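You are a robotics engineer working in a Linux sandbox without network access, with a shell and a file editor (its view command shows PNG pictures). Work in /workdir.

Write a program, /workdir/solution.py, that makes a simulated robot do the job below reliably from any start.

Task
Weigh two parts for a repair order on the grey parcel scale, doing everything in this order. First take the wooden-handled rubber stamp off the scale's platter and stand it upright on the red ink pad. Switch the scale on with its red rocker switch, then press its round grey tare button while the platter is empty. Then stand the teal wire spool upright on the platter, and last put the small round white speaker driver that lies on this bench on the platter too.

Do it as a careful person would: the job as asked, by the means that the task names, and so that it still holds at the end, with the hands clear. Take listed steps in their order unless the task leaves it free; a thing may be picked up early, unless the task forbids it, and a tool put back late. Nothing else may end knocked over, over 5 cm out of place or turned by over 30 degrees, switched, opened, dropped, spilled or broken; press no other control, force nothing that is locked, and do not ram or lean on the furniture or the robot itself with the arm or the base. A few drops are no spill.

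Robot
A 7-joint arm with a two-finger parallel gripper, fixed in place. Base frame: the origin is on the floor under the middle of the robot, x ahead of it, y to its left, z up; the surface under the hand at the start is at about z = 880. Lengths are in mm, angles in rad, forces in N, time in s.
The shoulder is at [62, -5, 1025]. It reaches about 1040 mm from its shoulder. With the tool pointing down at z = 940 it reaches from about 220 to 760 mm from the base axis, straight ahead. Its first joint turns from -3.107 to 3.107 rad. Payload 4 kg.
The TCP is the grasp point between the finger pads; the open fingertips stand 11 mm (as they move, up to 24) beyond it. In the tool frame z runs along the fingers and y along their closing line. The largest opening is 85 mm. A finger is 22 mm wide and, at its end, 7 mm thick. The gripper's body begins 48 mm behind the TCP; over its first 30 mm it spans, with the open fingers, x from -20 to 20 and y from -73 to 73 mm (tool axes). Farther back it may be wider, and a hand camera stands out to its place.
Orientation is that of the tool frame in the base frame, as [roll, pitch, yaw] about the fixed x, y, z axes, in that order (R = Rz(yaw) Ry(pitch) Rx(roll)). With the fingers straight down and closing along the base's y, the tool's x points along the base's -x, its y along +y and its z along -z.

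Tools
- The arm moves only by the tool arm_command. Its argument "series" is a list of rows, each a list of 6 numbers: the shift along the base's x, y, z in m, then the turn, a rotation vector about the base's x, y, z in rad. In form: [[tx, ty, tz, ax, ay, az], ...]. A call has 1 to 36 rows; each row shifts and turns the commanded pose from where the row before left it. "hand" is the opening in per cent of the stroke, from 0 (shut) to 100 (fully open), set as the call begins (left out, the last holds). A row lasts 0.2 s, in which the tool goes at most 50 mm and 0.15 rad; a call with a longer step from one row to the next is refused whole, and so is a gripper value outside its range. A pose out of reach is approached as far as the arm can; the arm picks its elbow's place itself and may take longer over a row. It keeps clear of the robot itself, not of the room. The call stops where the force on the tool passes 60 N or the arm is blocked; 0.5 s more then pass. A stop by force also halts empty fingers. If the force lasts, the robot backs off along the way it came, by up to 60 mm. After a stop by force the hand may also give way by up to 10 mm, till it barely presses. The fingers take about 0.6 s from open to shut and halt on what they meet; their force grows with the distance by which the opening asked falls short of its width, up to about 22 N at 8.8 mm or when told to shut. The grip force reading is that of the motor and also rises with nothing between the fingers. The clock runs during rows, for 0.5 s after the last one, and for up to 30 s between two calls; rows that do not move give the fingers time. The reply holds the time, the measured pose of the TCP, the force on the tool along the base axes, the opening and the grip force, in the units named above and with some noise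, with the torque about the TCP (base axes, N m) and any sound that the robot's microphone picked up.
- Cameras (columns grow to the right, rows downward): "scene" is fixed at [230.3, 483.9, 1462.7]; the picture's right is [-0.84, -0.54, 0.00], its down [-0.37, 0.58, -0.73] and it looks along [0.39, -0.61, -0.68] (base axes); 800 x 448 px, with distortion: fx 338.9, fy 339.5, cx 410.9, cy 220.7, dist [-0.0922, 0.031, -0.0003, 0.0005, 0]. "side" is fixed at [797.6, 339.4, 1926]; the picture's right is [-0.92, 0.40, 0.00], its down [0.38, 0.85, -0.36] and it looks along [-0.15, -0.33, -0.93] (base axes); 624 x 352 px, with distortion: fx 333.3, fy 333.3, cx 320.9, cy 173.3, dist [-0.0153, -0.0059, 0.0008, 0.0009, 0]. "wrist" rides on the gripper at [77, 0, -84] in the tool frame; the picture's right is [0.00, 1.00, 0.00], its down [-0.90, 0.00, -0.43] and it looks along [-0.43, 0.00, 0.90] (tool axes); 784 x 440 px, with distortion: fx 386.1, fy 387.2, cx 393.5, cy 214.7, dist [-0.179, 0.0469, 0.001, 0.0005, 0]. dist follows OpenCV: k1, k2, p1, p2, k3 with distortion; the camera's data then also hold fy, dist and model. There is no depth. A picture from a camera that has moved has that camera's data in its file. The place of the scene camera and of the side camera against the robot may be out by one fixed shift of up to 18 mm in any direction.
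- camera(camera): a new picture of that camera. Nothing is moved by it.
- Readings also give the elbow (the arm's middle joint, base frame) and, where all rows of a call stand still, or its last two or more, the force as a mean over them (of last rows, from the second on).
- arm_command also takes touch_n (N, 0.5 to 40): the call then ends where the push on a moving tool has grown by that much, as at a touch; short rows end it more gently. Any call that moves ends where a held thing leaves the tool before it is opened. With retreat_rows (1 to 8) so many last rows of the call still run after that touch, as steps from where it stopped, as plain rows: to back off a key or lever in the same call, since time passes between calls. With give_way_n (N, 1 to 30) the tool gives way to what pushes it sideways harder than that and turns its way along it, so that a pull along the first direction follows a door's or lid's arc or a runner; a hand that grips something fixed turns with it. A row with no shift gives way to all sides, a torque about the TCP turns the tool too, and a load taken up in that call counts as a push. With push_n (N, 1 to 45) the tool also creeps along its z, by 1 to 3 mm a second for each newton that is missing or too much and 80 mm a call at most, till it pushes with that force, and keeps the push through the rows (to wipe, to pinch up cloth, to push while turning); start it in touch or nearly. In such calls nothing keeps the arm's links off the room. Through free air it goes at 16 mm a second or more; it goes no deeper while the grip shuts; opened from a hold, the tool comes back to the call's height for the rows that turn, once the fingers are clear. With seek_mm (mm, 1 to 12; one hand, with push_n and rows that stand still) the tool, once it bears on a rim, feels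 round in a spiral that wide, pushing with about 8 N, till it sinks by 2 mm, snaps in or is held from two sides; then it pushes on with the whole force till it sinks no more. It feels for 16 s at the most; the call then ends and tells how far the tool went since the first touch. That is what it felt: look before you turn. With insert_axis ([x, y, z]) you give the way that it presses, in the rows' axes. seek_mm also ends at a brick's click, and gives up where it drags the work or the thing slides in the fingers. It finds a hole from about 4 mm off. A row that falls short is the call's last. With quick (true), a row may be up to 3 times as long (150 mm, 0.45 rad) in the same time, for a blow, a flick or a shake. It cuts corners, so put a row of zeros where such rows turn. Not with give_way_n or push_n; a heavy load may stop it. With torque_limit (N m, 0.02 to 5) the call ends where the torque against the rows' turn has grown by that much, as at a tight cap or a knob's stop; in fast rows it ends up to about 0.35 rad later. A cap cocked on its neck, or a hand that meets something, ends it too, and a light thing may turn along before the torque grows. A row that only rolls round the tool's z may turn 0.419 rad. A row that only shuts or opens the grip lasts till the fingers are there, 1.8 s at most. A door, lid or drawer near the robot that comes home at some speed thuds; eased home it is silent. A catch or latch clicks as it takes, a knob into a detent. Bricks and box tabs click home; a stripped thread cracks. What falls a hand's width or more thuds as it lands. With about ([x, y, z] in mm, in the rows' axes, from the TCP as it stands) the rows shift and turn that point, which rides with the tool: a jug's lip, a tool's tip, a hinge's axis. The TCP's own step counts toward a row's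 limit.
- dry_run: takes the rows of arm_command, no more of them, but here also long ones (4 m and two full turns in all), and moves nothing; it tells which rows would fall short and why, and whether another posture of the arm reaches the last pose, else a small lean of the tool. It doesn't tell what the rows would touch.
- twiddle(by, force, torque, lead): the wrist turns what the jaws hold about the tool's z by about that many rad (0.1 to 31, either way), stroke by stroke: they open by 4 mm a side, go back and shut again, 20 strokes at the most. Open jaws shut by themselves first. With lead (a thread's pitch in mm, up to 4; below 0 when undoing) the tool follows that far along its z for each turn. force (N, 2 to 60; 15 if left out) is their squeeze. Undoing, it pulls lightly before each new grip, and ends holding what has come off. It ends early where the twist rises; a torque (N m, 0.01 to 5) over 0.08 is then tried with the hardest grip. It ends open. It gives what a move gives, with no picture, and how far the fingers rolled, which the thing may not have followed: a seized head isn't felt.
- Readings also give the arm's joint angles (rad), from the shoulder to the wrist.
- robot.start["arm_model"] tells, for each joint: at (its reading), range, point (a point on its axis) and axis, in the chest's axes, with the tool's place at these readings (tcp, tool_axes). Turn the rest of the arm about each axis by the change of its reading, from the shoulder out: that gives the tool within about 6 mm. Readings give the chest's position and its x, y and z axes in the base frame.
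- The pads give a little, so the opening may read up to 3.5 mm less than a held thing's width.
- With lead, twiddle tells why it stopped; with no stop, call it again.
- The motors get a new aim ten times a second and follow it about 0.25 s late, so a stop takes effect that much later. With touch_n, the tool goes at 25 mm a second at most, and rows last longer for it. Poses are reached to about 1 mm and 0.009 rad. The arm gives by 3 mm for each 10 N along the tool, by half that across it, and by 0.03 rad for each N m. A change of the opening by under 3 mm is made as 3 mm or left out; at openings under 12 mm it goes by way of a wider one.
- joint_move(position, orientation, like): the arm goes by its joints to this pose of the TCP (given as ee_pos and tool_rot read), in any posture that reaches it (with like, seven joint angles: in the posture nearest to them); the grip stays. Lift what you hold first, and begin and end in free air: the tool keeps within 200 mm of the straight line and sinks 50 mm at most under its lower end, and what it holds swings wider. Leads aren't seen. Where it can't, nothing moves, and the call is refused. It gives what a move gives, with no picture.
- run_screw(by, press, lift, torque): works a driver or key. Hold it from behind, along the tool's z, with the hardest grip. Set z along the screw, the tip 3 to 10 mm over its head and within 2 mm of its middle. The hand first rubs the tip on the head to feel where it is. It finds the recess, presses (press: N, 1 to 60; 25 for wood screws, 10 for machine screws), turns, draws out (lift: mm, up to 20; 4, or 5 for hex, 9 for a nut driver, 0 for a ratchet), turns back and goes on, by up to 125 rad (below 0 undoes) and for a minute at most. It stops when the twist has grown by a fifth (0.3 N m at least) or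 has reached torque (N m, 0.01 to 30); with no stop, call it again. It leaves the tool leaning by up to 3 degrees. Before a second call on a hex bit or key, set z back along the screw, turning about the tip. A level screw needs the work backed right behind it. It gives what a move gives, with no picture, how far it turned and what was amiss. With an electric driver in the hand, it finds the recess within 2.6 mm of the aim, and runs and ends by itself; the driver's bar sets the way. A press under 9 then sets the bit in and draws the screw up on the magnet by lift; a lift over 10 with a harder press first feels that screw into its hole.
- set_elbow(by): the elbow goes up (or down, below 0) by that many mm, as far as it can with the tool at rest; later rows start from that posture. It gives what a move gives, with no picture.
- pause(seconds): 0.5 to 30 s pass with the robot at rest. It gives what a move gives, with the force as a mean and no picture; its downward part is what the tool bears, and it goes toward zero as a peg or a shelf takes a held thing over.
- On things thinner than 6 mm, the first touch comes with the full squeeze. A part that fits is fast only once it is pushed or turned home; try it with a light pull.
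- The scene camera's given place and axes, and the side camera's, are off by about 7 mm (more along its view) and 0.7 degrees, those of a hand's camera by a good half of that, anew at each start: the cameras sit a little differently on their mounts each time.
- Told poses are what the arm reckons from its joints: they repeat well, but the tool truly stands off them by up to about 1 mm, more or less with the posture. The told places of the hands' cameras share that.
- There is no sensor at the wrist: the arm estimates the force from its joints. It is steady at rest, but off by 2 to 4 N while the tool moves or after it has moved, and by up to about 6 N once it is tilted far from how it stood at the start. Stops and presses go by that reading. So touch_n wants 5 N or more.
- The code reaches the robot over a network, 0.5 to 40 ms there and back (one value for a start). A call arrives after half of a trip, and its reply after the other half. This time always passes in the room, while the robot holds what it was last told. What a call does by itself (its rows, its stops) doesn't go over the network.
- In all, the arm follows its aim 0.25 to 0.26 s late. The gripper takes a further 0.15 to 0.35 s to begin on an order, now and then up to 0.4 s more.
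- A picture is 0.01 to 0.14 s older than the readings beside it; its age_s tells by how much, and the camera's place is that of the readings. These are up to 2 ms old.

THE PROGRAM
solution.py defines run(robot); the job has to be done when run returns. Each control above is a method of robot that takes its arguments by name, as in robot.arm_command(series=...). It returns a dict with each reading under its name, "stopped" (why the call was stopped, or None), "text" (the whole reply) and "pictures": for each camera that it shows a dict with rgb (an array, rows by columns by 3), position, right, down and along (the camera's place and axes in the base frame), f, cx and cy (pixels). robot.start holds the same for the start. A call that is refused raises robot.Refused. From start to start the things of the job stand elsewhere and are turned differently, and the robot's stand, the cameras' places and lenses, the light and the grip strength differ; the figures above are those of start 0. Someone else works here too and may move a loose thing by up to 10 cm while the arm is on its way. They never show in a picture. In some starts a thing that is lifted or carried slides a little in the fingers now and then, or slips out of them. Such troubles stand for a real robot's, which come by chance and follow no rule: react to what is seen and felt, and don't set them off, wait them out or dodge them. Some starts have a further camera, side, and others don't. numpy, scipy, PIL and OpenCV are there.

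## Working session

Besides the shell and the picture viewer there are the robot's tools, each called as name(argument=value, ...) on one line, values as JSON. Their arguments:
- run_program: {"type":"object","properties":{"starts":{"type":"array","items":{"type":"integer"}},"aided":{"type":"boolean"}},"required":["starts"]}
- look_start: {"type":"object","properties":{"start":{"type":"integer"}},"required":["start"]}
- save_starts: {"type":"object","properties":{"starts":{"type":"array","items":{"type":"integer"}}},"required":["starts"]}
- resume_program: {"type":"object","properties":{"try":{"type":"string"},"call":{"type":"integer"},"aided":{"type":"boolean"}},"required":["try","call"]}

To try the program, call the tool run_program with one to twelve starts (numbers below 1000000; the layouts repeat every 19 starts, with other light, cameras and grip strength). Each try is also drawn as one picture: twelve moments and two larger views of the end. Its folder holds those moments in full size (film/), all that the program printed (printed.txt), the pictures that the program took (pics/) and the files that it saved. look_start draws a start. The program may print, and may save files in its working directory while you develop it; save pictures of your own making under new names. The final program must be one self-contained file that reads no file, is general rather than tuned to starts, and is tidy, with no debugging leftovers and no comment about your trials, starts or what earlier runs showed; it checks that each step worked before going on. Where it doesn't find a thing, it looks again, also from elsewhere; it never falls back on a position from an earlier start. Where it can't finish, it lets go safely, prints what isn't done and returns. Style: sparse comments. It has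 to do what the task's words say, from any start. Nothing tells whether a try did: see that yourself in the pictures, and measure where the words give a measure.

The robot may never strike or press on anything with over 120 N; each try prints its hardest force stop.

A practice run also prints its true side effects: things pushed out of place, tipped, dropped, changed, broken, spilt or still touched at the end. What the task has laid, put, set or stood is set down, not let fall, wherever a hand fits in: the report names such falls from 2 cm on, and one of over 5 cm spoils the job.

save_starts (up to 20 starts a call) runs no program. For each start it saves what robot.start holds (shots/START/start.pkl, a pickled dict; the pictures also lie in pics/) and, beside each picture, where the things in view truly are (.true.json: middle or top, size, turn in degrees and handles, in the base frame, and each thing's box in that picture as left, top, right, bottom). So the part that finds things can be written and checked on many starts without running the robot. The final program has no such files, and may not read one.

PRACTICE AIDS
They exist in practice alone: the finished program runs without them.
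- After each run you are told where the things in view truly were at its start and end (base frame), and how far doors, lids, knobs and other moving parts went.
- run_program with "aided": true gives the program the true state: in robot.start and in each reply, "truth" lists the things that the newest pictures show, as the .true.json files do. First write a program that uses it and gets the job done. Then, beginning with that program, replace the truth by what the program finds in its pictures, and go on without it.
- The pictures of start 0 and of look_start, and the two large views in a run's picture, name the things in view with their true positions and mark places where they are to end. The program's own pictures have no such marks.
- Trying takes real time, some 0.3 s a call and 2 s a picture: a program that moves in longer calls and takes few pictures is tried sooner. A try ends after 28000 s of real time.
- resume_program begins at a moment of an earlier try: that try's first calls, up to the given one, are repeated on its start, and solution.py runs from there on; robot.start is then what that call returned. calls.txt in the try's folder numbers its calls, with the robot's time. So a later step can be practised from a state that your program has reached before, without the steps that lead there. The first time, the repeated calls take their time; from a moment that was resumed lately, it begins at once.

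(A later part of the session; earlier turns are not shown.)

run_program(starts=[20957,41936,62725,83778,104527,125542,146367,167272,188135,209074,229937,251125])

```text
start 20957: the program ran to its end; ended at 256 s after 139 calls; force stops 0; side effects: none; picture: runs/019_start20957/film.png
truly, at the start (base frame, mm): rubber stamp middle [678.0, -221.0, 969.0], turned 18.0 degrees; ink pad top [682.0, 66.0, 894.0], turned 58.0 degrees; parcel scale power switch middle [586.0, -270.0, 926.0], turned to -7.0 degrees (shut -7.0, open 7.0); parcel scale tare button middle [593.0, -200.0, 928.0], slid to -0.0 (shut 0.0, open 4.0); teal wire spool middle [436.0, 161.0, 907.0], turned -53.0 degrees; parcel scale platter top [758.0, -170.0, 930.0], turned -90.0 degrees; small 4 ohm driver middle [639.0, 431.0, 897.0], turned -91.0 degrees; open gift carton left flap middle [620.0, -454.0, 1022.0], turned to 125.0 degrees (shut 0.0, open 150.0)
truly, at the end (base frame, mm): rubber stamp middle [684.0, 65.0, 933.0], turned 59.0 degrees; ink pad top [682.0, 66.0, 894.0], turned 58.0 degrees; parcel scale power switch middle [586.0, -270.0, 926.0], turned to 7.0 degrees (shut -7.0, open 7.0); parcel scale tare button middle [593.0, -200.0, 928.0], slid to -0.0 (shut 0.0, open 4.0); teal wire spool middle [738.0, -220.0, 957.0], turned -104.0 degrees; parcel scale platter top [758.0, -170.0, 930.0], turned -90.0 degrees; small 4 ohm driver middle [739.0, -114.0, 947.0], turned -154.0 degrees; blister sealer lever middle [821.0, 174.0, 1196.0], turned to -0.0 degrees (shut 0.0, open 75.0); ink pad middle [651.0, 85.0, 888.0], turned 58.0 degrees; blister sealer ram middle [830.0, 230.0, 1028.0], slid to -0.0 (shut 0.0, open 52.0)
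truly, parts that move: parcel scale power switch turns from -7 (shut) to 7 (open) degrees: -7 at the start, -7 to 7 on the way, 7 at the end; parcel scale tare button slides from 0 (shut) to 4 (open) mm: -0 at the start, -0 to 3.3 on the way, -0 at the end; open gift carton left flap turns from 0 (shut) to 150 (open) degrees: 125 at the start, 125 to 125 on the way, 125 at the end; blister sealer lever turns from 0 (shut) to 75 (open) degrees: -0 at the start, -0 to -0 on the way, -0 at the end; blister sealer ram slides from 0 (shut) to 52 (open) mm: -0 at the start, -0 to -0 on the way, -0 at the end; blister sealer power switch turns from -7 (shut) to 7 (open) degrees: -7 at the start, -7 to -7 on the way, -7 at the end; open gift carton right flap turns from 0 (shut) to 150 (open) degrees: 125 at the start, 125 to 125 on the way, 125 at the end; cards drawer slides from 0 (shut) to 384 (open) mm: 0 at the start, 0 to 0 on the way, 0 at the end

start 41936: the program ran to its end; ended at 210 s after 103 calls; force stops 0; side effects: none; picture: runs/019_start41936/film.png
truly, at the start (base frame, mm): rubber stamp middle [529.0, -151.0, 969.0], turned -1.0 degrees; ink pad top [636.0, 107.0, 894.0], turned 127.0 degrees; parcel scale power switch middle [463.0, -257.0, 926.0], turned to -7.0 degrees (shut -7.0, open 7.0); parcel scale tare button middle [470.0, -187.0, 928.0], slid to -0.0 (shut 0.0, open 4.0); teal wire spool middle [377.0, 448.0, 907.0], turned -42.0 degrees; parcel scale platter top [635.0, -157.0, 930.0], turned -90.0 degrees; small 4 ohm driver middle [571.0, 441.0, 897.0], turned -112.0 degrees; open gift carton left flap middle [570.0, -354.0, 1022.0], turned to 125.0 degrees (shut 0.0, open 150.0); parcel scale middle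 [600.0, -157.0, 905.0], turned -90.0 degrees
truly, at the end (base frame, mm): rubber stamp middle [636.0, 110.0, 933.0], turned -53.0 degrees; ink pad top [636.0, 107.0, 894.0], turned 127.0 degrees; parcel scale power switch middle [463.0, -257.0, 926.0], turned to 7.0 degrees (shut -7.0, open 7.0); parcel scale tare button middle [470.0, -187.0, 928.0], slid to -0.0 (shut 0.0, open 4.0); teal wire spool middle [616.0, -207.0, 957.0], turned -109.0 degrees; parcel scale platter top [635.0, -157.0, 930.0], turned -90.0 degrees; small 4 ohm driver middle [615.0, -101.0, 947.0], turned -179.0 degrees; blister sealer lever middle [771.0, 274.0, 1196.0], turned to -0.0 degrees (shut 0.0, open 75.0); ink pad middle [607.0, 85.0, 888.0], turned 127.0 degrees; blister sealer ram middle [780.0, 330.0, 1028.0], slid to -0.0 (shut 0.0, open 52.0)
truly, parts that move: parcel scale power switch turns from -7 (shut) to 7 (open) degrees: -7 at the start, -7 to 7 on the way, 7 at the end; parcel scale tare button slides from 0 (shut) to 4 (open) mm: -0 at the start, -0 to 3.4 on the way, -0 at the end; open gift carton left flap turns from 0 (shut) to 150 (open) degrees: 125 at the start, 125 to 125 on the way, 125 at the end; blister sealer lever turns from 0 (shut) to 75 (open) degrees: -0 at the start, -0 to -0 on the way, -0 at the end; blister sealer ram slides from 0 (shut) to 52 (open) mm: -0 at the start, -0 to -0 on the way, -0 at the end; open gift carton right flap turns from 0 (shut) to 150 (open) degrees: 125 at the start, 125 to 125 on the way, 125 at the end; blister sealer power switch turns from -7 (shut) to 7 (open) degrees: -7 at the start, -7 to -7 on the way, -7 at the end; cards drawer slides from 0 (shut) to 384 (open) mm: 0 at the start, 0 to 0 on the way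, 0 at the end

start 62725: the program ran to its end; ended at 199 s after 101 calls; force stops 0; side effects: none; picture: runs/019_start62725/film.png
truly, at the start (base frame, mm): rubber stamp middle [701.0, -183.0, 969.0], turned 157.0 degrees; ink pad top [425.0, 150.0, 894.0], turned -68.0 degrees; parcel scale power switch middle [536.0, -220.0, 926.0], turned to -7.0 degrees (shut -7.0, open 7.0); parcel scale tare button middle [543.0, -150.0, 928.0], slid to -0.0 (shut 0.0, open 4.0); teal wire spool middle [411.0, 299.0, 907.0], turned 85.0 degrees; parcel scale platter top [708.0, -120.0, 930.0], turned -90.0 degrees; small 4 ohm driver middle [612.0, 247.0, 897.0], turned -13.0 degrees; ink pad middle [459.0, 163.0, 888.0], turned -68.0 degrees; parcel scale middle [673.0, -120.0, 905.0], turned -90.0 degrees; blister sealer lever middle [771.0, 224.0, 1196.0], turned to -0.0 degrees (shut 0.0, open 75.0)
truly, at the end (base frame, mm): rubber stamp middle [422.0, 148.0, 933.0], turned 112.0 degrees; ink pad top [425.0, 150.0, 894.0], turned -68.0 degrees; parcel scale power switch middle [536.0, -220.0, 926.0], turned to 7.0 degrees (shut -7.0, open 7.0); parcel scale tare button middle [543.0, -150.0, 928.0], slid to -0.0 (shut 0.0, open 4.0); teal wire spool middle [688.0, -170.0, 957.0], turned 40.0 degrees; parcel scale platter top [708.0, -120.0, 930.0], turned -90.0 degrees; small 4 ohm driver middle [689.0, -65.0, 947.0], turned -81.0 degrees; blister sealer lever middle [771.0, 224.0, 1196.0], turned to -0.0 degrees (shut 0.0, open 75.0); ink pad middle [459.0, 163.0, 888.0], turned -68.0 degrees; blister sealer ram middle [780.0, 280.0, 1028.0], slid to -0.0 (shut 0.0, open 52.0)
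truly, parts that move: parcel scale power switch turns from -7 (shut) to 7 (open) degrees: -7 at the start, -7 to 7 on the way, 7 at the end; parcel scale tare button slides from 0 (shut) to 4 (open) mm: -0 at the start, -0 to 4 on the way, -0 at the end; blister sealer lever turns from 0 (shut) to 75 (open) degrees: -0 at the start, -0 to -0 on the way, -0 at the end; blister sealer ram slides from 0 (shut) to 52 (open) mm: -0 at the start, -0 to -0 on the way, -0 at the end; open gift carton left flap turns from 0 (shut) to 150 (open) degrees: 125 at the start, 125 to 125 on the way, 125 at the end; open gift carton right flap turns from 0 (shut) to 150 (open) degrees: 125 at the start, 125 to 125 on the way, 125 at the end; blister sealer power switch turns from -7 (shut) to 7 (open) degrees: -7 at the start, -7 to -7 on the way, -7 at the end; second row first extras drawer slides from 0 (shut) to 120 (open) mm: 0 at the start, 0 to 0 on the way, 0 at the end

start 83778: the program ran to its end; ended at 199 s after 102 calls; force stops 0; side effects: none; picture: runs/019_start83778/film.png
truly, at the start (base frame, mm): rubber stamp middle [641.0, -172.0, 969.0], turned -108.0 degrees; ink pad top [442.0, 244.0, 894.0], turned 20.0 degrees; parcel scale power switch middle [513.0, -270.0, 926.0], turned to -7.0 degrees (shut -7.0, open 7.0); parcel scale tare button middle [520.0, -200.0, 928.0], slid to -0.0 (shut 0.0, open 4.0); teal wire spool middle [634.0, 360.0, 907.0], turned -121.0 degrees; parcel scale platter top [685.0, -170.0, 930.0], turned -90.0 degrees; small 4 ohm driver middle [661.0, 172.0, 897.0], turned -169.0 degrees; ink pad middle [430.0, 278.0, 888.0], turned 20.0 degrees
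truly, at the end (base frame, mm): rubber stamp middle [442.0, 242.0, 933.0], turned 20.0 degrees; ink pad top [442.0, 244.0, 894.0], turned 20.0 degrees; parcel scale power switch middle [513.0, -270.0, 926.0], turned to 7.0 degrees (shut -7.0, open 7.0); parcel scale tare button middle [520.0, -200.0, 928.0], slid to -0.0 (shut 0.0, open 4.0); teal wire spool middle [666.0, -219.0, 957.0], turned -166.0 degrees; parcel scale platter top [685.0, -170.0, 930.0], turned -90.0 degrees; small 4 ohm driver middle [667.0, -114.0, 947.0], turned 146.0 degrees; blister sealer lever middle [821.0, 274.0, 1196.0], turned to -0.0 degrees (shut 0.0, open 75.0); ink pad middle [430.0, 278.0, 888.0], turned 20.0 degrees
truly, parts that move: parcel scale power switch turns from -7 (shut) to 7 (open) degrees: -7 at the start, -7 to 7 on the way, 7 at the end; parcel scale tare button slides from 0 (shut) to 4 (open) mm: -0 at the start, -0 to 3.3 on the way, -0 at the end; blister sealer lever turns from 0 (shut) to 75 (open) degrees: -0 at the start, -0 to -0 on the way, -0 at the end; blister sealer ram slides from 0 (shut) to 52 (open) mm: -0 at the start, -0 to -0 on the way, -0 at the end; open gift carton left flap turns from 0 (shut) to 150 (open) degrees: 125 at the start, 125 to 125 on the way, 125 at the end; open gift carton right flap turns from 0 (shut) to 150 (open) degrees: 125 at the start, 125 to 125 on the way, 125 at the end; blister sealer power switch turns from -7 (shut) to 7 (open) degrees: -7 at the start, -7 to -7 on the way, -7 at the end; tag printer power switch turns from -7 (shut) to 7 (open) degrees: -7 at the start, -7 to -7 on the way, -7 at the end

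start 104527: the program ran to its end; ended at 193 s after 102 calls; force stops 0; side effects: none; picture: runs/019_start104527/film.png
truly, at the start (base frame, mm): rubber stamp middle [524.0, -55.0, 969.0], turned -128.0 degrees; ink pad top [427.0, 262.0, 894.0], turned 4.0 degrees; parcel scale power switch middle [399.0, -170.0, 926.0], turned to -7.0 degrees (shut -7.0, open 7.0); parcel scale tare button middle [406.0, -100.0, 928.0], slid to -0.0 (shut 0.0, open 4.0); teal wire spool middle [493.0, 432.0, 907.0], turned -157.0 degrees; parcel scale platter top [571.0, -70.0, 930.0], turned -90.0 degrees; small 4 ohm driver middle [564.0, 204.0, 897.0], turned -61.0 degrees; parcel scale middle [536.0, -70.0, 905.0], turned -90.0 degrees; ink pad middle [425.0, 298.0, 888.0], turned 4.0 degrees
truly, at the end (base frame, mm): rubber stamp middle [427.0, 258.0, 933.0], turned 4.0 degrees; ink pad top [427.0, 262.0, 894.0], turned 4.0 degrees; parcel scale power switch middle [399.0, -170.0, 926.0], turned to 7.0 degrees (shut -7.0, open 7.0); parcel scale tare button middle [406.0, -100.0, 928.0], slid to -0.0 (shut 0.0, open 4.0); teal wire spool middle [553.0, -123.0, 957.0], turned 139.0 degrees; parcel scale platter top [571.0, -70.0, 930.0], turned -90.0 degrees; small 4 ohm driver middle [553.0, -18.0, 947.0], turned -106.0 degrees; blister sealer lever middle [771.0, 274.0, 1196.0], turned to -0.0 degrees (shut 0.0, open 75.0); ink pad middle [425.0, 298.0, 888.0], turned 4.0 degrees; parcel scale middle [536.0, -70.0, 905.0], turned -90.0 degrees; blister sealer ram middle [780.0, 330.0, 1028.0], slid to -0.0 (shut 0.0, open 52.0)
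truly, parts that move: parcel scale power switch turns from -7 (shut) to 7 (open) degrees: -7 at the start, -7 to 7 on the way, 7 at the end; parcel scale tare button slides from 0 (shut) to 4 (open) mm: -0 at the start, -0 to 3.3 on the way, -0 at the end; blister sealer lever turns from 0 (shut) to 75 (open) degrees: -0 at the start, -0 to -0 on the way, -0 at the end; blister sealer ram slides from 0 (shut) to 52 (open) mm: -0 at the start, -0 to -0 on the way, -0 at the end; open gift carton left flap turns from 0 (shut) to 150 (open) degrees: 125 at the start, 125 to 125 on the way, 125 at the end; open gift carton right flap turns from 0 (shut) to 150 (open) degrees: 125 at the start, 125 to 125 on the way, 125 at the end; blister sealer power switch turns from -7 (shut) to 7 (open) degrees: -7 at the start, -7 to -7 on the way, -7 at the end; tag printer power switch turns from -7 (shut) to 7 (open) degrees: -7 at the start, -7 to -7 on the way, -7 at the end

start 125542: the program ran to its end; ended at 183 s after 101 calls; force stops 0; side effects: none; picture: runs/019_start125542/film.png
truly, at the start (base frame, mm): rubber stamp middle [603.0, 4.0, 969.0], turned 103.0 degrees; ink pad top [360.0, 143.0, 894.0], turned -53.0 degrees; parcel scale power switch middle [463.0, -184.0, 926.0], turned to -7.0 degrees (shut -7.0, open 7.0); parcel scale tare button middle [470.0, -114.0, 928.0], slid to -0.0 (shut 0.0, open 4.0); teal wire spool middle [391.0, 343.0, 907.0], turned 1.0 degrees; parcel scale platter top [635.0, -84.0, 930.0], turned -90.0 degrees; small 4 ohm driver middle [528.0, 326.0, 897.0], turned -61.0 degrees; ink pad middle [389.0, 165.0, 888.0], turned -53.0 degrees; parcel scale middle [600.0, -84.0, 905.0], turned -90.0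 degrees
truly, at the end (base frame, mm): rubber stamp middle [357.0, 143.0, 933.0], turned 127.0 degrees; ink pad top [360.0, 143.0, 894.0], turned -53.0 degrees; parcel scale power switch middle [463.0, -184.0, 926.0], turned to 7.0 degrees (shut -7.0, open 7.0); parcel scale tare button middle [470.0, -114.0, 928.0], slid to -0.0 (shut 0.0, open 4.0); teal wire spool middle [614.0, -135.0, 957.0], turned -66.0 degrees; parcel scale platter top [635.0, -84.0, 930.0], turned -90.0 degrees; small 4 ohm driver middle [615.0, -30.0, 947.0], turned -129.0 degrees; blister sealer lever middle [771.0, 174.0, 1196.0], turned to -0.0 degrees (shut 0.0, open 75.0); ink pad middle [389.0, 165.0, 888.0], turned -53.0 degrees; blister sealer ram middle [780.0, 230.0, 1028.0], slid to -0.0 (shut 0.0, open 52.0); parcel scale middle [600.0, -84.0, 905.0], turned -90.0 degrees
truly, parts that move: parcel scale power switch turns from -7 (shut) to 7 (open) degrees: -7 at the start, -7 to 7 on the way, 7 at the end; parcel scale tare button slides from 0 (shut) to 4 (open) mm: -0 at the start, -0 to 3.3 on the way, -0 at the end; blister sealer lever turns from 0 (shut) to 75 (open) degrees: -0 at the start, -0 to -0 on the way, -0 at the end; blister sealer ram slides from 0 (shut) to 52 (open) mm: -0 at the start, -0 to -0 on the way, -0 at the end; blister sealer power switch turns from -7 (shut) to 7 (open) degrees: -7 at the start, -7 to -7 on the way, -7 at the end; open gift carton left flap turns from 0 (shut) to 150 (open) degrees: 125 at the start, 125 to 125 on the way, 125 at the end; cards drawer slides from 0 (shut) to 384 (open) mm: 0 at the start, 0 to 0 on the way, 0 at the end; notebooks drawer slides from 0 (shut) to 384 (open) mm: 0 at the start, 0 to 0 on the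 way, 0 at the end

start 146367: the program ran to its end; ended at 235 s after 126 calls; force stops 0; side effects: none; picture: runs/019_start146367/film.png
truly, at the start (base frame, mm): rubber stamp middle [658.0, -64.0, 969.0], turned -1.0 degrees; ink pad top [522.0, 326.0, 894.0], turned -170.0 degrees; parcel scale power switch middle [513.0, -84.0, 926.0], turned to -7.0 degrees (shut -7.0, open 7.0); parcel scale tare button middle [520.0, -14.0, 928.0], slid to -0.0 (shut 0.0, open 4.0); teal wire spool middle [405.0, 449.0, 907.0], turned 66.0 degrees; parcel scale platter top [685.0, 16.0, 930.0], turned -90.0 degrees; small 4 ohm driver middle [695.0, 261.0, 897.0], turned 74.0 degrees; ink pad middle [528.0, 290.0, 888.0], turned -170.0 degrees; parcel scale middle [650.0, 16.0, 905.0], turned -90.0 degrees
truly, at the end (base frame, mm): rubber stamp middle [522.0, 321.0, 933.0], turned 11.0 degrees; ink pad top [521.0, 327.0, 894.0], turned -170.0 degrees; parcel scale power switch middle [513.0, -84.0, 926.0], turned to 7.0 degrees (shut -7.0, open 7.0); parcel scale tare button middle [520.0, -14.0, 928.0], slid to -0.0 (shut 0.0, open 4.0); teal wire spool middle [667.0, -33.0, 957.0], turned -26.0 degrees; parcel scale platter top [685.0, 16.0, 930.0], turned -90.0 degrees; small 4 ohm driver middle [666.0, 70.0, 947.0], turned 52.0 degrees; blister sealer lever middle [821.0, 274.0, 1196.0], turned to -0.0 degrees (shut 0.0, open 75.0); parcel scale middle [650.0, 16.0, 905.0], turned -90.0 degrees; ink pad middle [527.0, 291.0, 888.0], turned -170.0 degrees
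truly, parts that move: parcel scale power switch turns from -7 (shut) to 7 (open) degrees: -7 at the start, -7 to 7 on the way, 7 at the end; parcel scale tare button slides from 0 (shut) to 4 (open) mm: -0 at the start, -0 to 3.4 on the way, -0 at the end; blister sealer lever turns from 0 (shut) to 75 (open) degrees: -0 at the start, -0 to -0 on the way, -0 at the end; blister sealer ram slides from 0 (shut) to 52 (open) mm: -0 at the start, -0 to -0 on the way, -0 at the end; open gift carton left flap turns from 0 (shut) to 150 (open) degrees: 125 at the start, 125 to 125 on the way, 125 at the end; open gift carton right flap turns from 0 (shut) to 150 (open) degrees: 125 at the start, 125 to 125 on the way, 125 at the end; blister sealer power switch turns from -7 (shut) to 7 (open) degrees: -7 at the start, -7 to -7 on the way, -7 at the end; cards drawer slides from 0 (shut) to 384 (open) mm: 0 at the start, 0 to 0 on the way, 0 at the end

start 167272: the program ran to its end; ended at 212 s after 107 calls; force stops 0; side effects: none; picture: runs/019_start167272/film.png
truly, at the start (base frame, mm): rubber stamp middle [786.0, -134.0, 969.0], turned 80.0 degrees; ink pad top [527.0, 245.0, 894.0], turned 130.0 degrees; parcel scale power switch middle [513.0, -126.0, 926.0], turned to -7.0 degrees (shut -7.0, open 7.0); parcel scale tare button middle [520.0, -56.0, 928.0], slid to -0.0 (shut 0.0, open 4.0); teal wire spool middle [550.0, 395.0, 907.0], turned -10.0 degrees; parcel scale platter top [685.0, -26.0, 930.0], turned -90.0 degrees; small 4 ohm driver middle [681.0, 367.0, 897.0], turned 89.0 degrees; open gift carton left flap middle [620.0, -404.0, 1022.0], turned to 125.0 degrees (shut 0.0, open 150.0)
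truly, at the end (base frame, mm): rubber stamp middle [530.0, 245.0, 933.0], turned 126.0 degrees; ink pad top [527.0, 245.0, 894.0], turned 130.0 degrees; parcel scale power switch middle [513.0, -126.0, 926.0], turned to 7.0 degrees (shut -7.0, open 7.0); parcel scale tare button middle [520.0, -56.0, 928.0], slid to -0.0 (shut 0.0, open 4.0); teal wire spool middle [666.0, -76.0, 957.0], turned -57.0 degrees; parcel scale platter top [685.0, -26.0, 930.0], turned -90.0 degrees; small 4 ohm driver middle [666.0, 30.0, 947.0], turned 46.0 degrees; blister sealer lever middle [821.0, 224.0, 1196.0], turned to -0.0 degrees (shut 0.0, open 75.0); ink pad middle [499.0, 222.0, 888.0], turned 130.0 degrees; parcel scale middle [650.0, -26.0, 905.0], turned -90.0 degrees; blister sealer ram middle [830.0, 280.0, 1028.0], slid to -0.0 (shut 0.0, open 52.0)
truly, parts that move: parcel scale power switch turns from -7 (shut) to 7 (open) degrees: -7 at the start, -7 to 7 on the way, 7 at the end; parcel scale tare button slides from 0 (shut) to 4 (open) mm: -0 at the start, -0 to 3.3 on the way, -0 at the end; open gift carton left flap turns from 0 (shut) to 150 (open) degrees: 125 at the start, 125 to 125 on the way, 125 at the end; blister sealer lever turns from 0 (shut) to 75 (open) degrees: -0 at the start, -0 to -0 on the way, -0 at the end; blister sealer ram slides from 0 (shut) to 52 (open) mm: -0 at the start, -0 to -0 on the way, -0 at the end; second row first extras drawer slides from 0 (shut) to 120 (open) mm: 0 at the start, 0 to 0 on the way, 0 at the end; first row first extras drawer slides from 0 (shut) to 120 (open) mm: 0 at the start, 0 to 0 on the way, 0 at the end; blister sealer power switch turns from -7 (shut) to 7 (open) degrees: -7 at the start,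 -7 to -7 on the way, -7 at the end

start 188135: the program ran to its end; ended at 191 s after 101 calls; force stops 0; side effects: none; picture: runs/019_start188135/film.png
truly, at the start (base frame, mm): rubber stamp middle [584.0, -217.0, 969.0], turned -98.0 degrees; ink pad top [557.0, 156.0, 894.0], turned 162.0 degrees; parcel scale power switch middle [480.0, -220.0, 926.0], turned to -7.0 degrees (shut -7.0, open 7.0); parcel scale tare button middle [487.0, -150.0, 928.0], slid to -0.0 (shut 0.0, open 4.0); teal wire spool middle [544.0, 278.0, 907.0], turned 38.0 degrees; parcel scale platter top [652.0, -120.0, 930.0], turned -90.0 degrees; small 4 ohm driver middle [679.0, 365.0, 897.0], turned -164.0 degrees; open gift carton left flap middle [620.0, -404.0, 1022.0], turned to 125.0 degrees (shut 0.0, open 150.0)
truly, at the end (base frame, mm): rubber stamp middle [556.0, 155.0, 933.0], turned -18.0 degrees; ink pad top [557.0, 156.0, 894.0], turned 162.0 degrees; parcel scale power switch middle [480.0, -220.0, 926.0], turned to 7.0 degrees (shut -7.0, open 7.0); parcel scale tare button middle [487.0, -150.0, 928.0], slid to -0.0 (shut 0.0, open 4.0); teal wire spool middle [632.0, -171.0, 957.0], turned -30.0 degrees; parcel scale platter top [652.0, -120.0, 930.0], turned -90.0 degrees; small 4 ohm driver middle [632.0, -66.0, 947.0], turned 131.0 degrees; blister sealer lever middle [821.0, 224.0, 1196.0], turned to -0.0 degrees (shut 0.0, open 75.0); ink pad middle [546.0, 121.0, 888.0], turned 162.0 degrees; blister sealer ram middle [830.0, 280.0, 1028.0], slid to -0.0 (shut 0.0, open 52.0)
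truly, parts that move: parcel scale power switch turns from -7 (shut) to 7 (open) degrees: -7 at the start, -7 to 7 on the way, 7 at the end; parcel scale tare button slides from 0 (shut) to 4 (open) mm: -0 at the start, -0 to 3.4 on the way, -0 at the end; open gift carton left flap turns from 0 (shut) to 150 (open) degrees: 125 at the start, 125 to 125 on the way, 125 at the end; blister sealer lever turns from 0 (shut) to 75 (open) degrees: -0 at the start, -0 to -0 on the way, -0 at the end; blister sealer ram slides from 0 (shut) to 52 (open) mm: -0 at the start, -0 to -0 on the way, -0 at the end; open gift carton right flap turns from 0 (shut) to 150 (open) degrees: 125 at the start, 125 to 125 on the way, 125 at the end; blister sealer power switch turns from -7 (shut) to 7 (open) degrees: -7 at the start, -7 to -7 on the way, -7 at the end

start 209074: the program ran to its end; ended at 200 s after 102 calls; force stops 0; side effects: none; picture: runs/019_start209074/film.png
truly, at the start (base frame, mm): rubber stamp middle [677.0, -262.0, 969.0], turned -78.0 degrees; ink pad top [660.0, 85.0, 894.0], turned 133.0 degrees; parcel scale power switch middle [563.0, -297.0, 926.0], turned to -7.0 degrees (shut -7.0, open 7.0); parcel scale tare button middle [570.0, -227.0, 928.0], slid to -0.0 (shut 0.0, open 4.0); teal wire spool middle [680.0, 348.0, 907.0], turned 104.0 degrees; parcel scale platter top [735.0, -197.0, 930.0], turned -90.0 degrees; small 4 ohm driver middle [515.0, 389.0, 897.0], turned -128.0 degrees; ink pad middle [633.0, 60.0, 888.0], turned 133.0 degrees
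truly, at the end (base frame, mm): rubber stamp middle [660.0, 86.0, 933.0], turned -48.0 degrees; ink pad top [660.0, 85.0, 894.0], turned 133.0 degrees; parcel scale power switch middle [563.0, -297.0, 926.0], turned to 7.0 degrees (shut -7.0, open 7.0); parcel scale tare button middle [570.0, -227.0, 928.0], slid to -0.0 (shut 0.0, open 4.0); teal wire spool middle [716.0, -247.0, 957.0], turned 37.0 degrees; parcel scale platter top [735.0, -197.0, 930.0], turned -90.0 degrees; small 4 ohm driver middle [717.0, -143.0, 947.0], turned 165.0 degrees; ink pad middle [633.0, 60.0, 888.0], turned 133.0 degrees; blister sealer lever middle [871.0, 274.0, 1196.0], turned to -0.0 degrees (shut 0.0, open 75.0)
truly, parts that move: parcel scale power switch turns from -7 (shut) to 7 (open) degrees: -7 at the start, -7 to 7 on the way, 7 at the end; parcel scale tare button slides from 0 (shut) to 4 (open) mm: -0 at the start, -0 to 3.3 on the way, -0 at the end; blister sealer lever turns from 0 (shut) to 75 (open) degrees: -0 at the start, -0 to -0 on the way, -0 at the end; blister sealer ram slides from 0 (shut) to 52 (open) mm: -0 at the start, -0 to -0 on the way, -0 at the end; open gift carton left flap turns from 0 (shut) to 150 (open) degrees: 125 at the start, 125 to 125 on the way, 125 at the end; open gift carton right flap turns from 0 (shut) to 150 (open) degrees: 125 at the start, 125 to 125 on the way, 125 at the end; open shipping carton left flap turns from 0 (shut) to 150 (open) degrees: 125.1 at the start, 125.1 to 125.1 on the way, 125.1 at the end; blister sealer power switch turns from -7 (shut) to 7 (open) degrees: -7 at the start, -7 to -7 on the way, -7 at the end

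start 229937: the program ran to its end; ended at 189 s after 101 calls; force stops 0; side effects: none; picture: runs/019_start229937/film.png
truly, at the start (base frame, mm): rubber stamp middle [616.0, 3.0, 969.0], turned 41.0 degrees; ink pad top [409.0, 253.0, 894.0], turned -115.0 degrees; parcel scale power switch middle [513.0, -178.0, 926.0], turned to -7.0 degrees (shut -7.0, open 7.0); parcel scale tare button middle [520.0, -108.0, 928.0], slid to -0.0 (shut 0.0, open 4.0); teal wire spool middle [413.0, 388.0, 907.0], turned -73.0 degrees; parcel scale platter top [685.0, -78.0, 930.0], turned -90.0 degrees; small 4 ohm driver middle [534.0, 401.0, 897.0], turned 73.0 degrees; parcel scale middle [650.0, -78.0, 905.0], turned -90.0 degrees; ink pad middle [442.0, 237.0, 888.0], turned -115.0 degrees; open gift carton left flap middle [620.0, -404.0, 1022.0], turned to 125.0 degrees (shut 0.0, open 150.0)
truly, at the end (base frame, mm): rubber stamp middle [408.0, 252.0, 933.0], turned 65.0 degrees; ink pad top [409.0, 253.0, 894.0], turned -116.0 degrees; parcel scale power switch middle [513.0, -178.0, 926.0], turned to 7.0 degrees (shut -7.0, open 7.0); parcel scale tare button middle [520.0, -108.0, 928.0], slid to -0.0 (shut 0.0, open 4.0); teal wire spool middle [665.0, -128.0, 957.0], turned -141.0 degrees; parcel scale platter top [685.0, -78.0, 930.0], turned -90.0 degrees; small 4 ohm driver middle [666.0, -23.0, 947.0], turned 5.0 degrees; blister sealer lever middle [821.0, 224.0, 1196.0], turned to -0.0 degrees (shut 0.0, open 75.0); ink pad middle [442.0, 237.0, 888.0], turned -116.0 degrees; parcel scale middle [650.0, -78.0, 905.0], turned -90.0 degrees; blister sealer ram middle [830.0, 280.0, 1028.0], slid to -0.0 (shut 0.0, open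 52.0)
truly, parts that move: parcel scale power switch turns from -7 (shut) to 7 (open) degrees: -7 at the start, -7 to 7 on the way, 7 at the end; parcel scale tare button slides from 0 (shut) to 4 (open) mm: -0 at the start, -0 to 3.3 on the way, -0 at the end; open gift carton left flap turns from 0 (shut) to 150 (open) degrees: 125 at the start, 125 to 125 on the way, 125 at the end; blister sealer lever turns from 0 (shut) to 75 (open) degrees: -0 at the start, -0 to -0 on the way, -0 at the end; blister sealer ram slides from 0 (shut) to 52 (open) mm: -0 at the start, -0 to -0 on the way, -0 at the end; blister sealer power switch turns from -7 (shut) to 7 (open) degrees: -7 at the start, -7 to -7 on the way, -7 at the end; cards drawer slides from 0 (shut) to 384 (open) mm: 0 at the start, 0 to 0 on the way, 0 at the end; open gift carton right flap turns from 0 (shut) to 150 (open) degrees: 125 at the start, 125 to 125 on the way, 125 at the end

start 251125: the program ran to its end; ended at 290 s after 155 calls; force stops 0; side effects: none; picture: runs/019_start251125/film.png
truly, at the start (base frame, mm): rubber stamp middle [858.0, -36.0, 969.0], turned -132.0 degrees; ink pad top [447.0, 148.0, 894.0], turned -99.0 degrees; parcel scale power switch middle [602.0, -220.0, 926.0], turned to -7.0 degrees (shut -7.0, open 7.0); parcel scale tare button middle [609.0, -150.0, 928.0], slid to -0.0 (shut 0.0, open 4.0); teal wire spool middle [640.0, 289.0, 907.0], turned 115.0 degrees; parcel scale platter top [774.0, -120.0, 930.0], turned -90.0 degrees; small 4 ohm driver middle [791.0, 467.0, 897.0], turned 109.0 degrees; ink pad middle [483.0, 142.0, 888.0], turned -99.0 degrees; open gift carton left flap middle [620.0, -404.0, 1022.0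], turned to 125.0 degrees (shut 0.0, open 150.0)
truly, at the end (base frame, mm): rubber stamp middle [441.0, 151.0, 933.0], turned -99.0 degrees; ink pad top [447.0, 148.0, 894.0], turned -99.0 degrees; parcel scale power switch middle [602.0, -220.0, 926.0], turned to 7.0 degrees (shut -7.0, open 7.0); parcel scale tare button middle [609.0, -150.0, 928.0], slid to -0.0 (shut 0.0, open 4.0); teal wire spool middle [756.0, -170.0, 957.0], turned 66.0 degrees; parcel scale platter top [774.0, -120.0, 930.0], turned -90.0 degrees; small 4 ohm driver middle [755.0, -65.0, 947.0], turned 37.0 degrees; blister sealer lever middle [821.0, 224.0, 1196.0], turned to -0.0 degrees (shut 0.0, open 75.0); ink pad middle [483.0, 142.0, 888.0], turned -99.0 degrees; blister sealer ram middle [830.0, 280.0, 1028.0], slid to -0.0 (shut 0.0, open 52.0)
truly, parts that move: parcel scale power switch turns from -7 (shut) to 7 (open) degrees: -7 at the start, -7 to 7 on the way, 7 at the end; parcel scale tare button slides from 0 (shut) to 4 (open) mm: -0 at the start, -0 to 3.2 on the way, -0 at the end; open gift carton left flap turns from 0 (shut) to 150 (open) degrees: 125 at the start, 125 to 125 on the way, 125 at the end; blister sealer lever turns from 0 (shut) to 75 (open) degrees: -0 at the start, -0 to -0 on the way, -0 at the end; blister sealer ram slides from 0 (shut) to 52 (open) mm: -0 at the start, -0 to -0 on the way, -0 at the end; blister sealer power switch turns from -7 (shut) to 7 (open) degrees: -7 at the start, -7 to -7 on the way, -7 at the end; open gift carton right flap turns from 0 (shut) to 150 (open) degrees: 125 at the start, 125 to 125 on the way, 125 at the end; tag printer power switch turns from -7 (shut) to 7 (open) degrees: -7 at the start, -7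 to -7 on the way, -7 at the end
```

```bash
cd /workdir && cmp solution.py final.py && echo same && ls runs | grep 019 && cat seq.py && cat ends.py
```

```text
same
019_start104527
019_start125542
019_start146367
019_start167272
019_start188135
019_start209074
019_start20957
019_start229937
019_start251125
019_start41936
019_start62725
019_start83778
import sys,glob,cv2,numpy as np,os
ims=[]
for a in sys.argv[1:]:
    r,lo,hi=a.split(':'); F=sorted(glob.glob(f'runs/{r}/pics/*wrist*.png'))[int(lo):int(hi)]
    row=[]
    for f in F:
        im=cv2.resize(cv2.imread(f),(400,224),interpolation=cv2.INTER_AREA); cv2.putText(im,r.split('start')[1]+':'+os.path.basename(f)[:3],(3,14),0,0.45,(0,255,255),1); row.append(im)
    ims+=row+[row[0]*0]*(-len(row)%4)
cv2.imwrite('v/a.png',np.vstack([np.hstack(ims[i:i+4]) for i in range(0,len(ims),4)]))
import sys,glob,cv2,numpy as np
ims=[]
for r in sorted(glob.glob(f'runs/{sys.argv[1]}_*')):
    im=cv2.imread(r+'/film.png'); h,w=im.shape[:2]; im=cv2.resize(im[620:980,w//2:],(480,270),interpolation=cv2.INTER_AREA)
    cv2.putText(im,r.split('start')[1],(5,20),0,0.7,(0,255,255),2); ims.append(im)
ims+=[ims[0]*0]*(-len(ims)%4)
cv2.imwrite('v/a.png',np.vstack([np.hstack(ims[i:i+4]) for i in range(0,len(ims),4)]))
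```

```bash
cd /workdir && for d in runs/019_* runs/017_*; do echo "== $d: $(wc -l < $d/calls.txt) calls, $(ls $d/pics | grep -c 'wrist.png') wrist pics"; cat $d/printed.txt | head -10; done
```

```text
== runs/019_start104527: 102 calls, 32 wrist pics
== runs/019_start125542: 101 calls, 32 wrist pics
== runs/019_start146367: 126 calls, 41 wrist pics
== runs/019_start167272: 107 calls, 35 wrist pics
== runs/019_start188135: 101 calls, 32 wrist pics
== runs/019_start209074: 102 calls, 32 wrist pics
== runs/019_start20957: 139 calls, 43 wrist pics
== runs/019_start229937: 101 calls, 32 wrist pics
== runs/019_start251125: 155 calls, 47 wrist pics
== runs/019_start41936: 103 calls, 32 wrist pics
== runs/019_start62725: 101 calls, 32 wrist pics
== runs/019_start83778: 102 calls, 32 wrist pics
== runs/017_start1009: 101 calls, 32 wrist pics
== runs/017_start10102: 117 calls, 36 wrist pics
== runs/017_start11477: 100 calls, 32 wrist pics
== runs/017_start12836: 108 calls, 35 wrist pics
== runs/017_start14205: 102 calls, 32 wrist pics
== runs/017_start2417: 100 calls, 32 wrist pics
== runs/017_start3871: 101 calls, 32 wrist pics
== runs/017_start5230: 102 calls, 32 wrist pics
== runs/017_start6644: 102 calls, 32 wrist pics
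== runs/017_start7013: 102 calls, 32 wrist pics
== runs/017_start8391: 118 calls, 35 wrist pics
== runs/017_start9758: 102 calls, 32 wrist pics
```

```bash
cd /workdir && python ends.py 019 && cp v/a.png v/ends019.png && python seq.py 019_start20957:11:43 && cp v/a.png v/s1.png && python seq.py 019_start146367:11:41 && cp v/a.png v/s2.png && python seq.py 019_start251125:11:47 && cp v/a.png v/s3.png && python seq.py 019_start167272:11:35 && cp v/a.png v/s4.png; ls runs/019_start20957
```

```text
calls.txt
film
film.png
pics
printed.txt
solution.py
```

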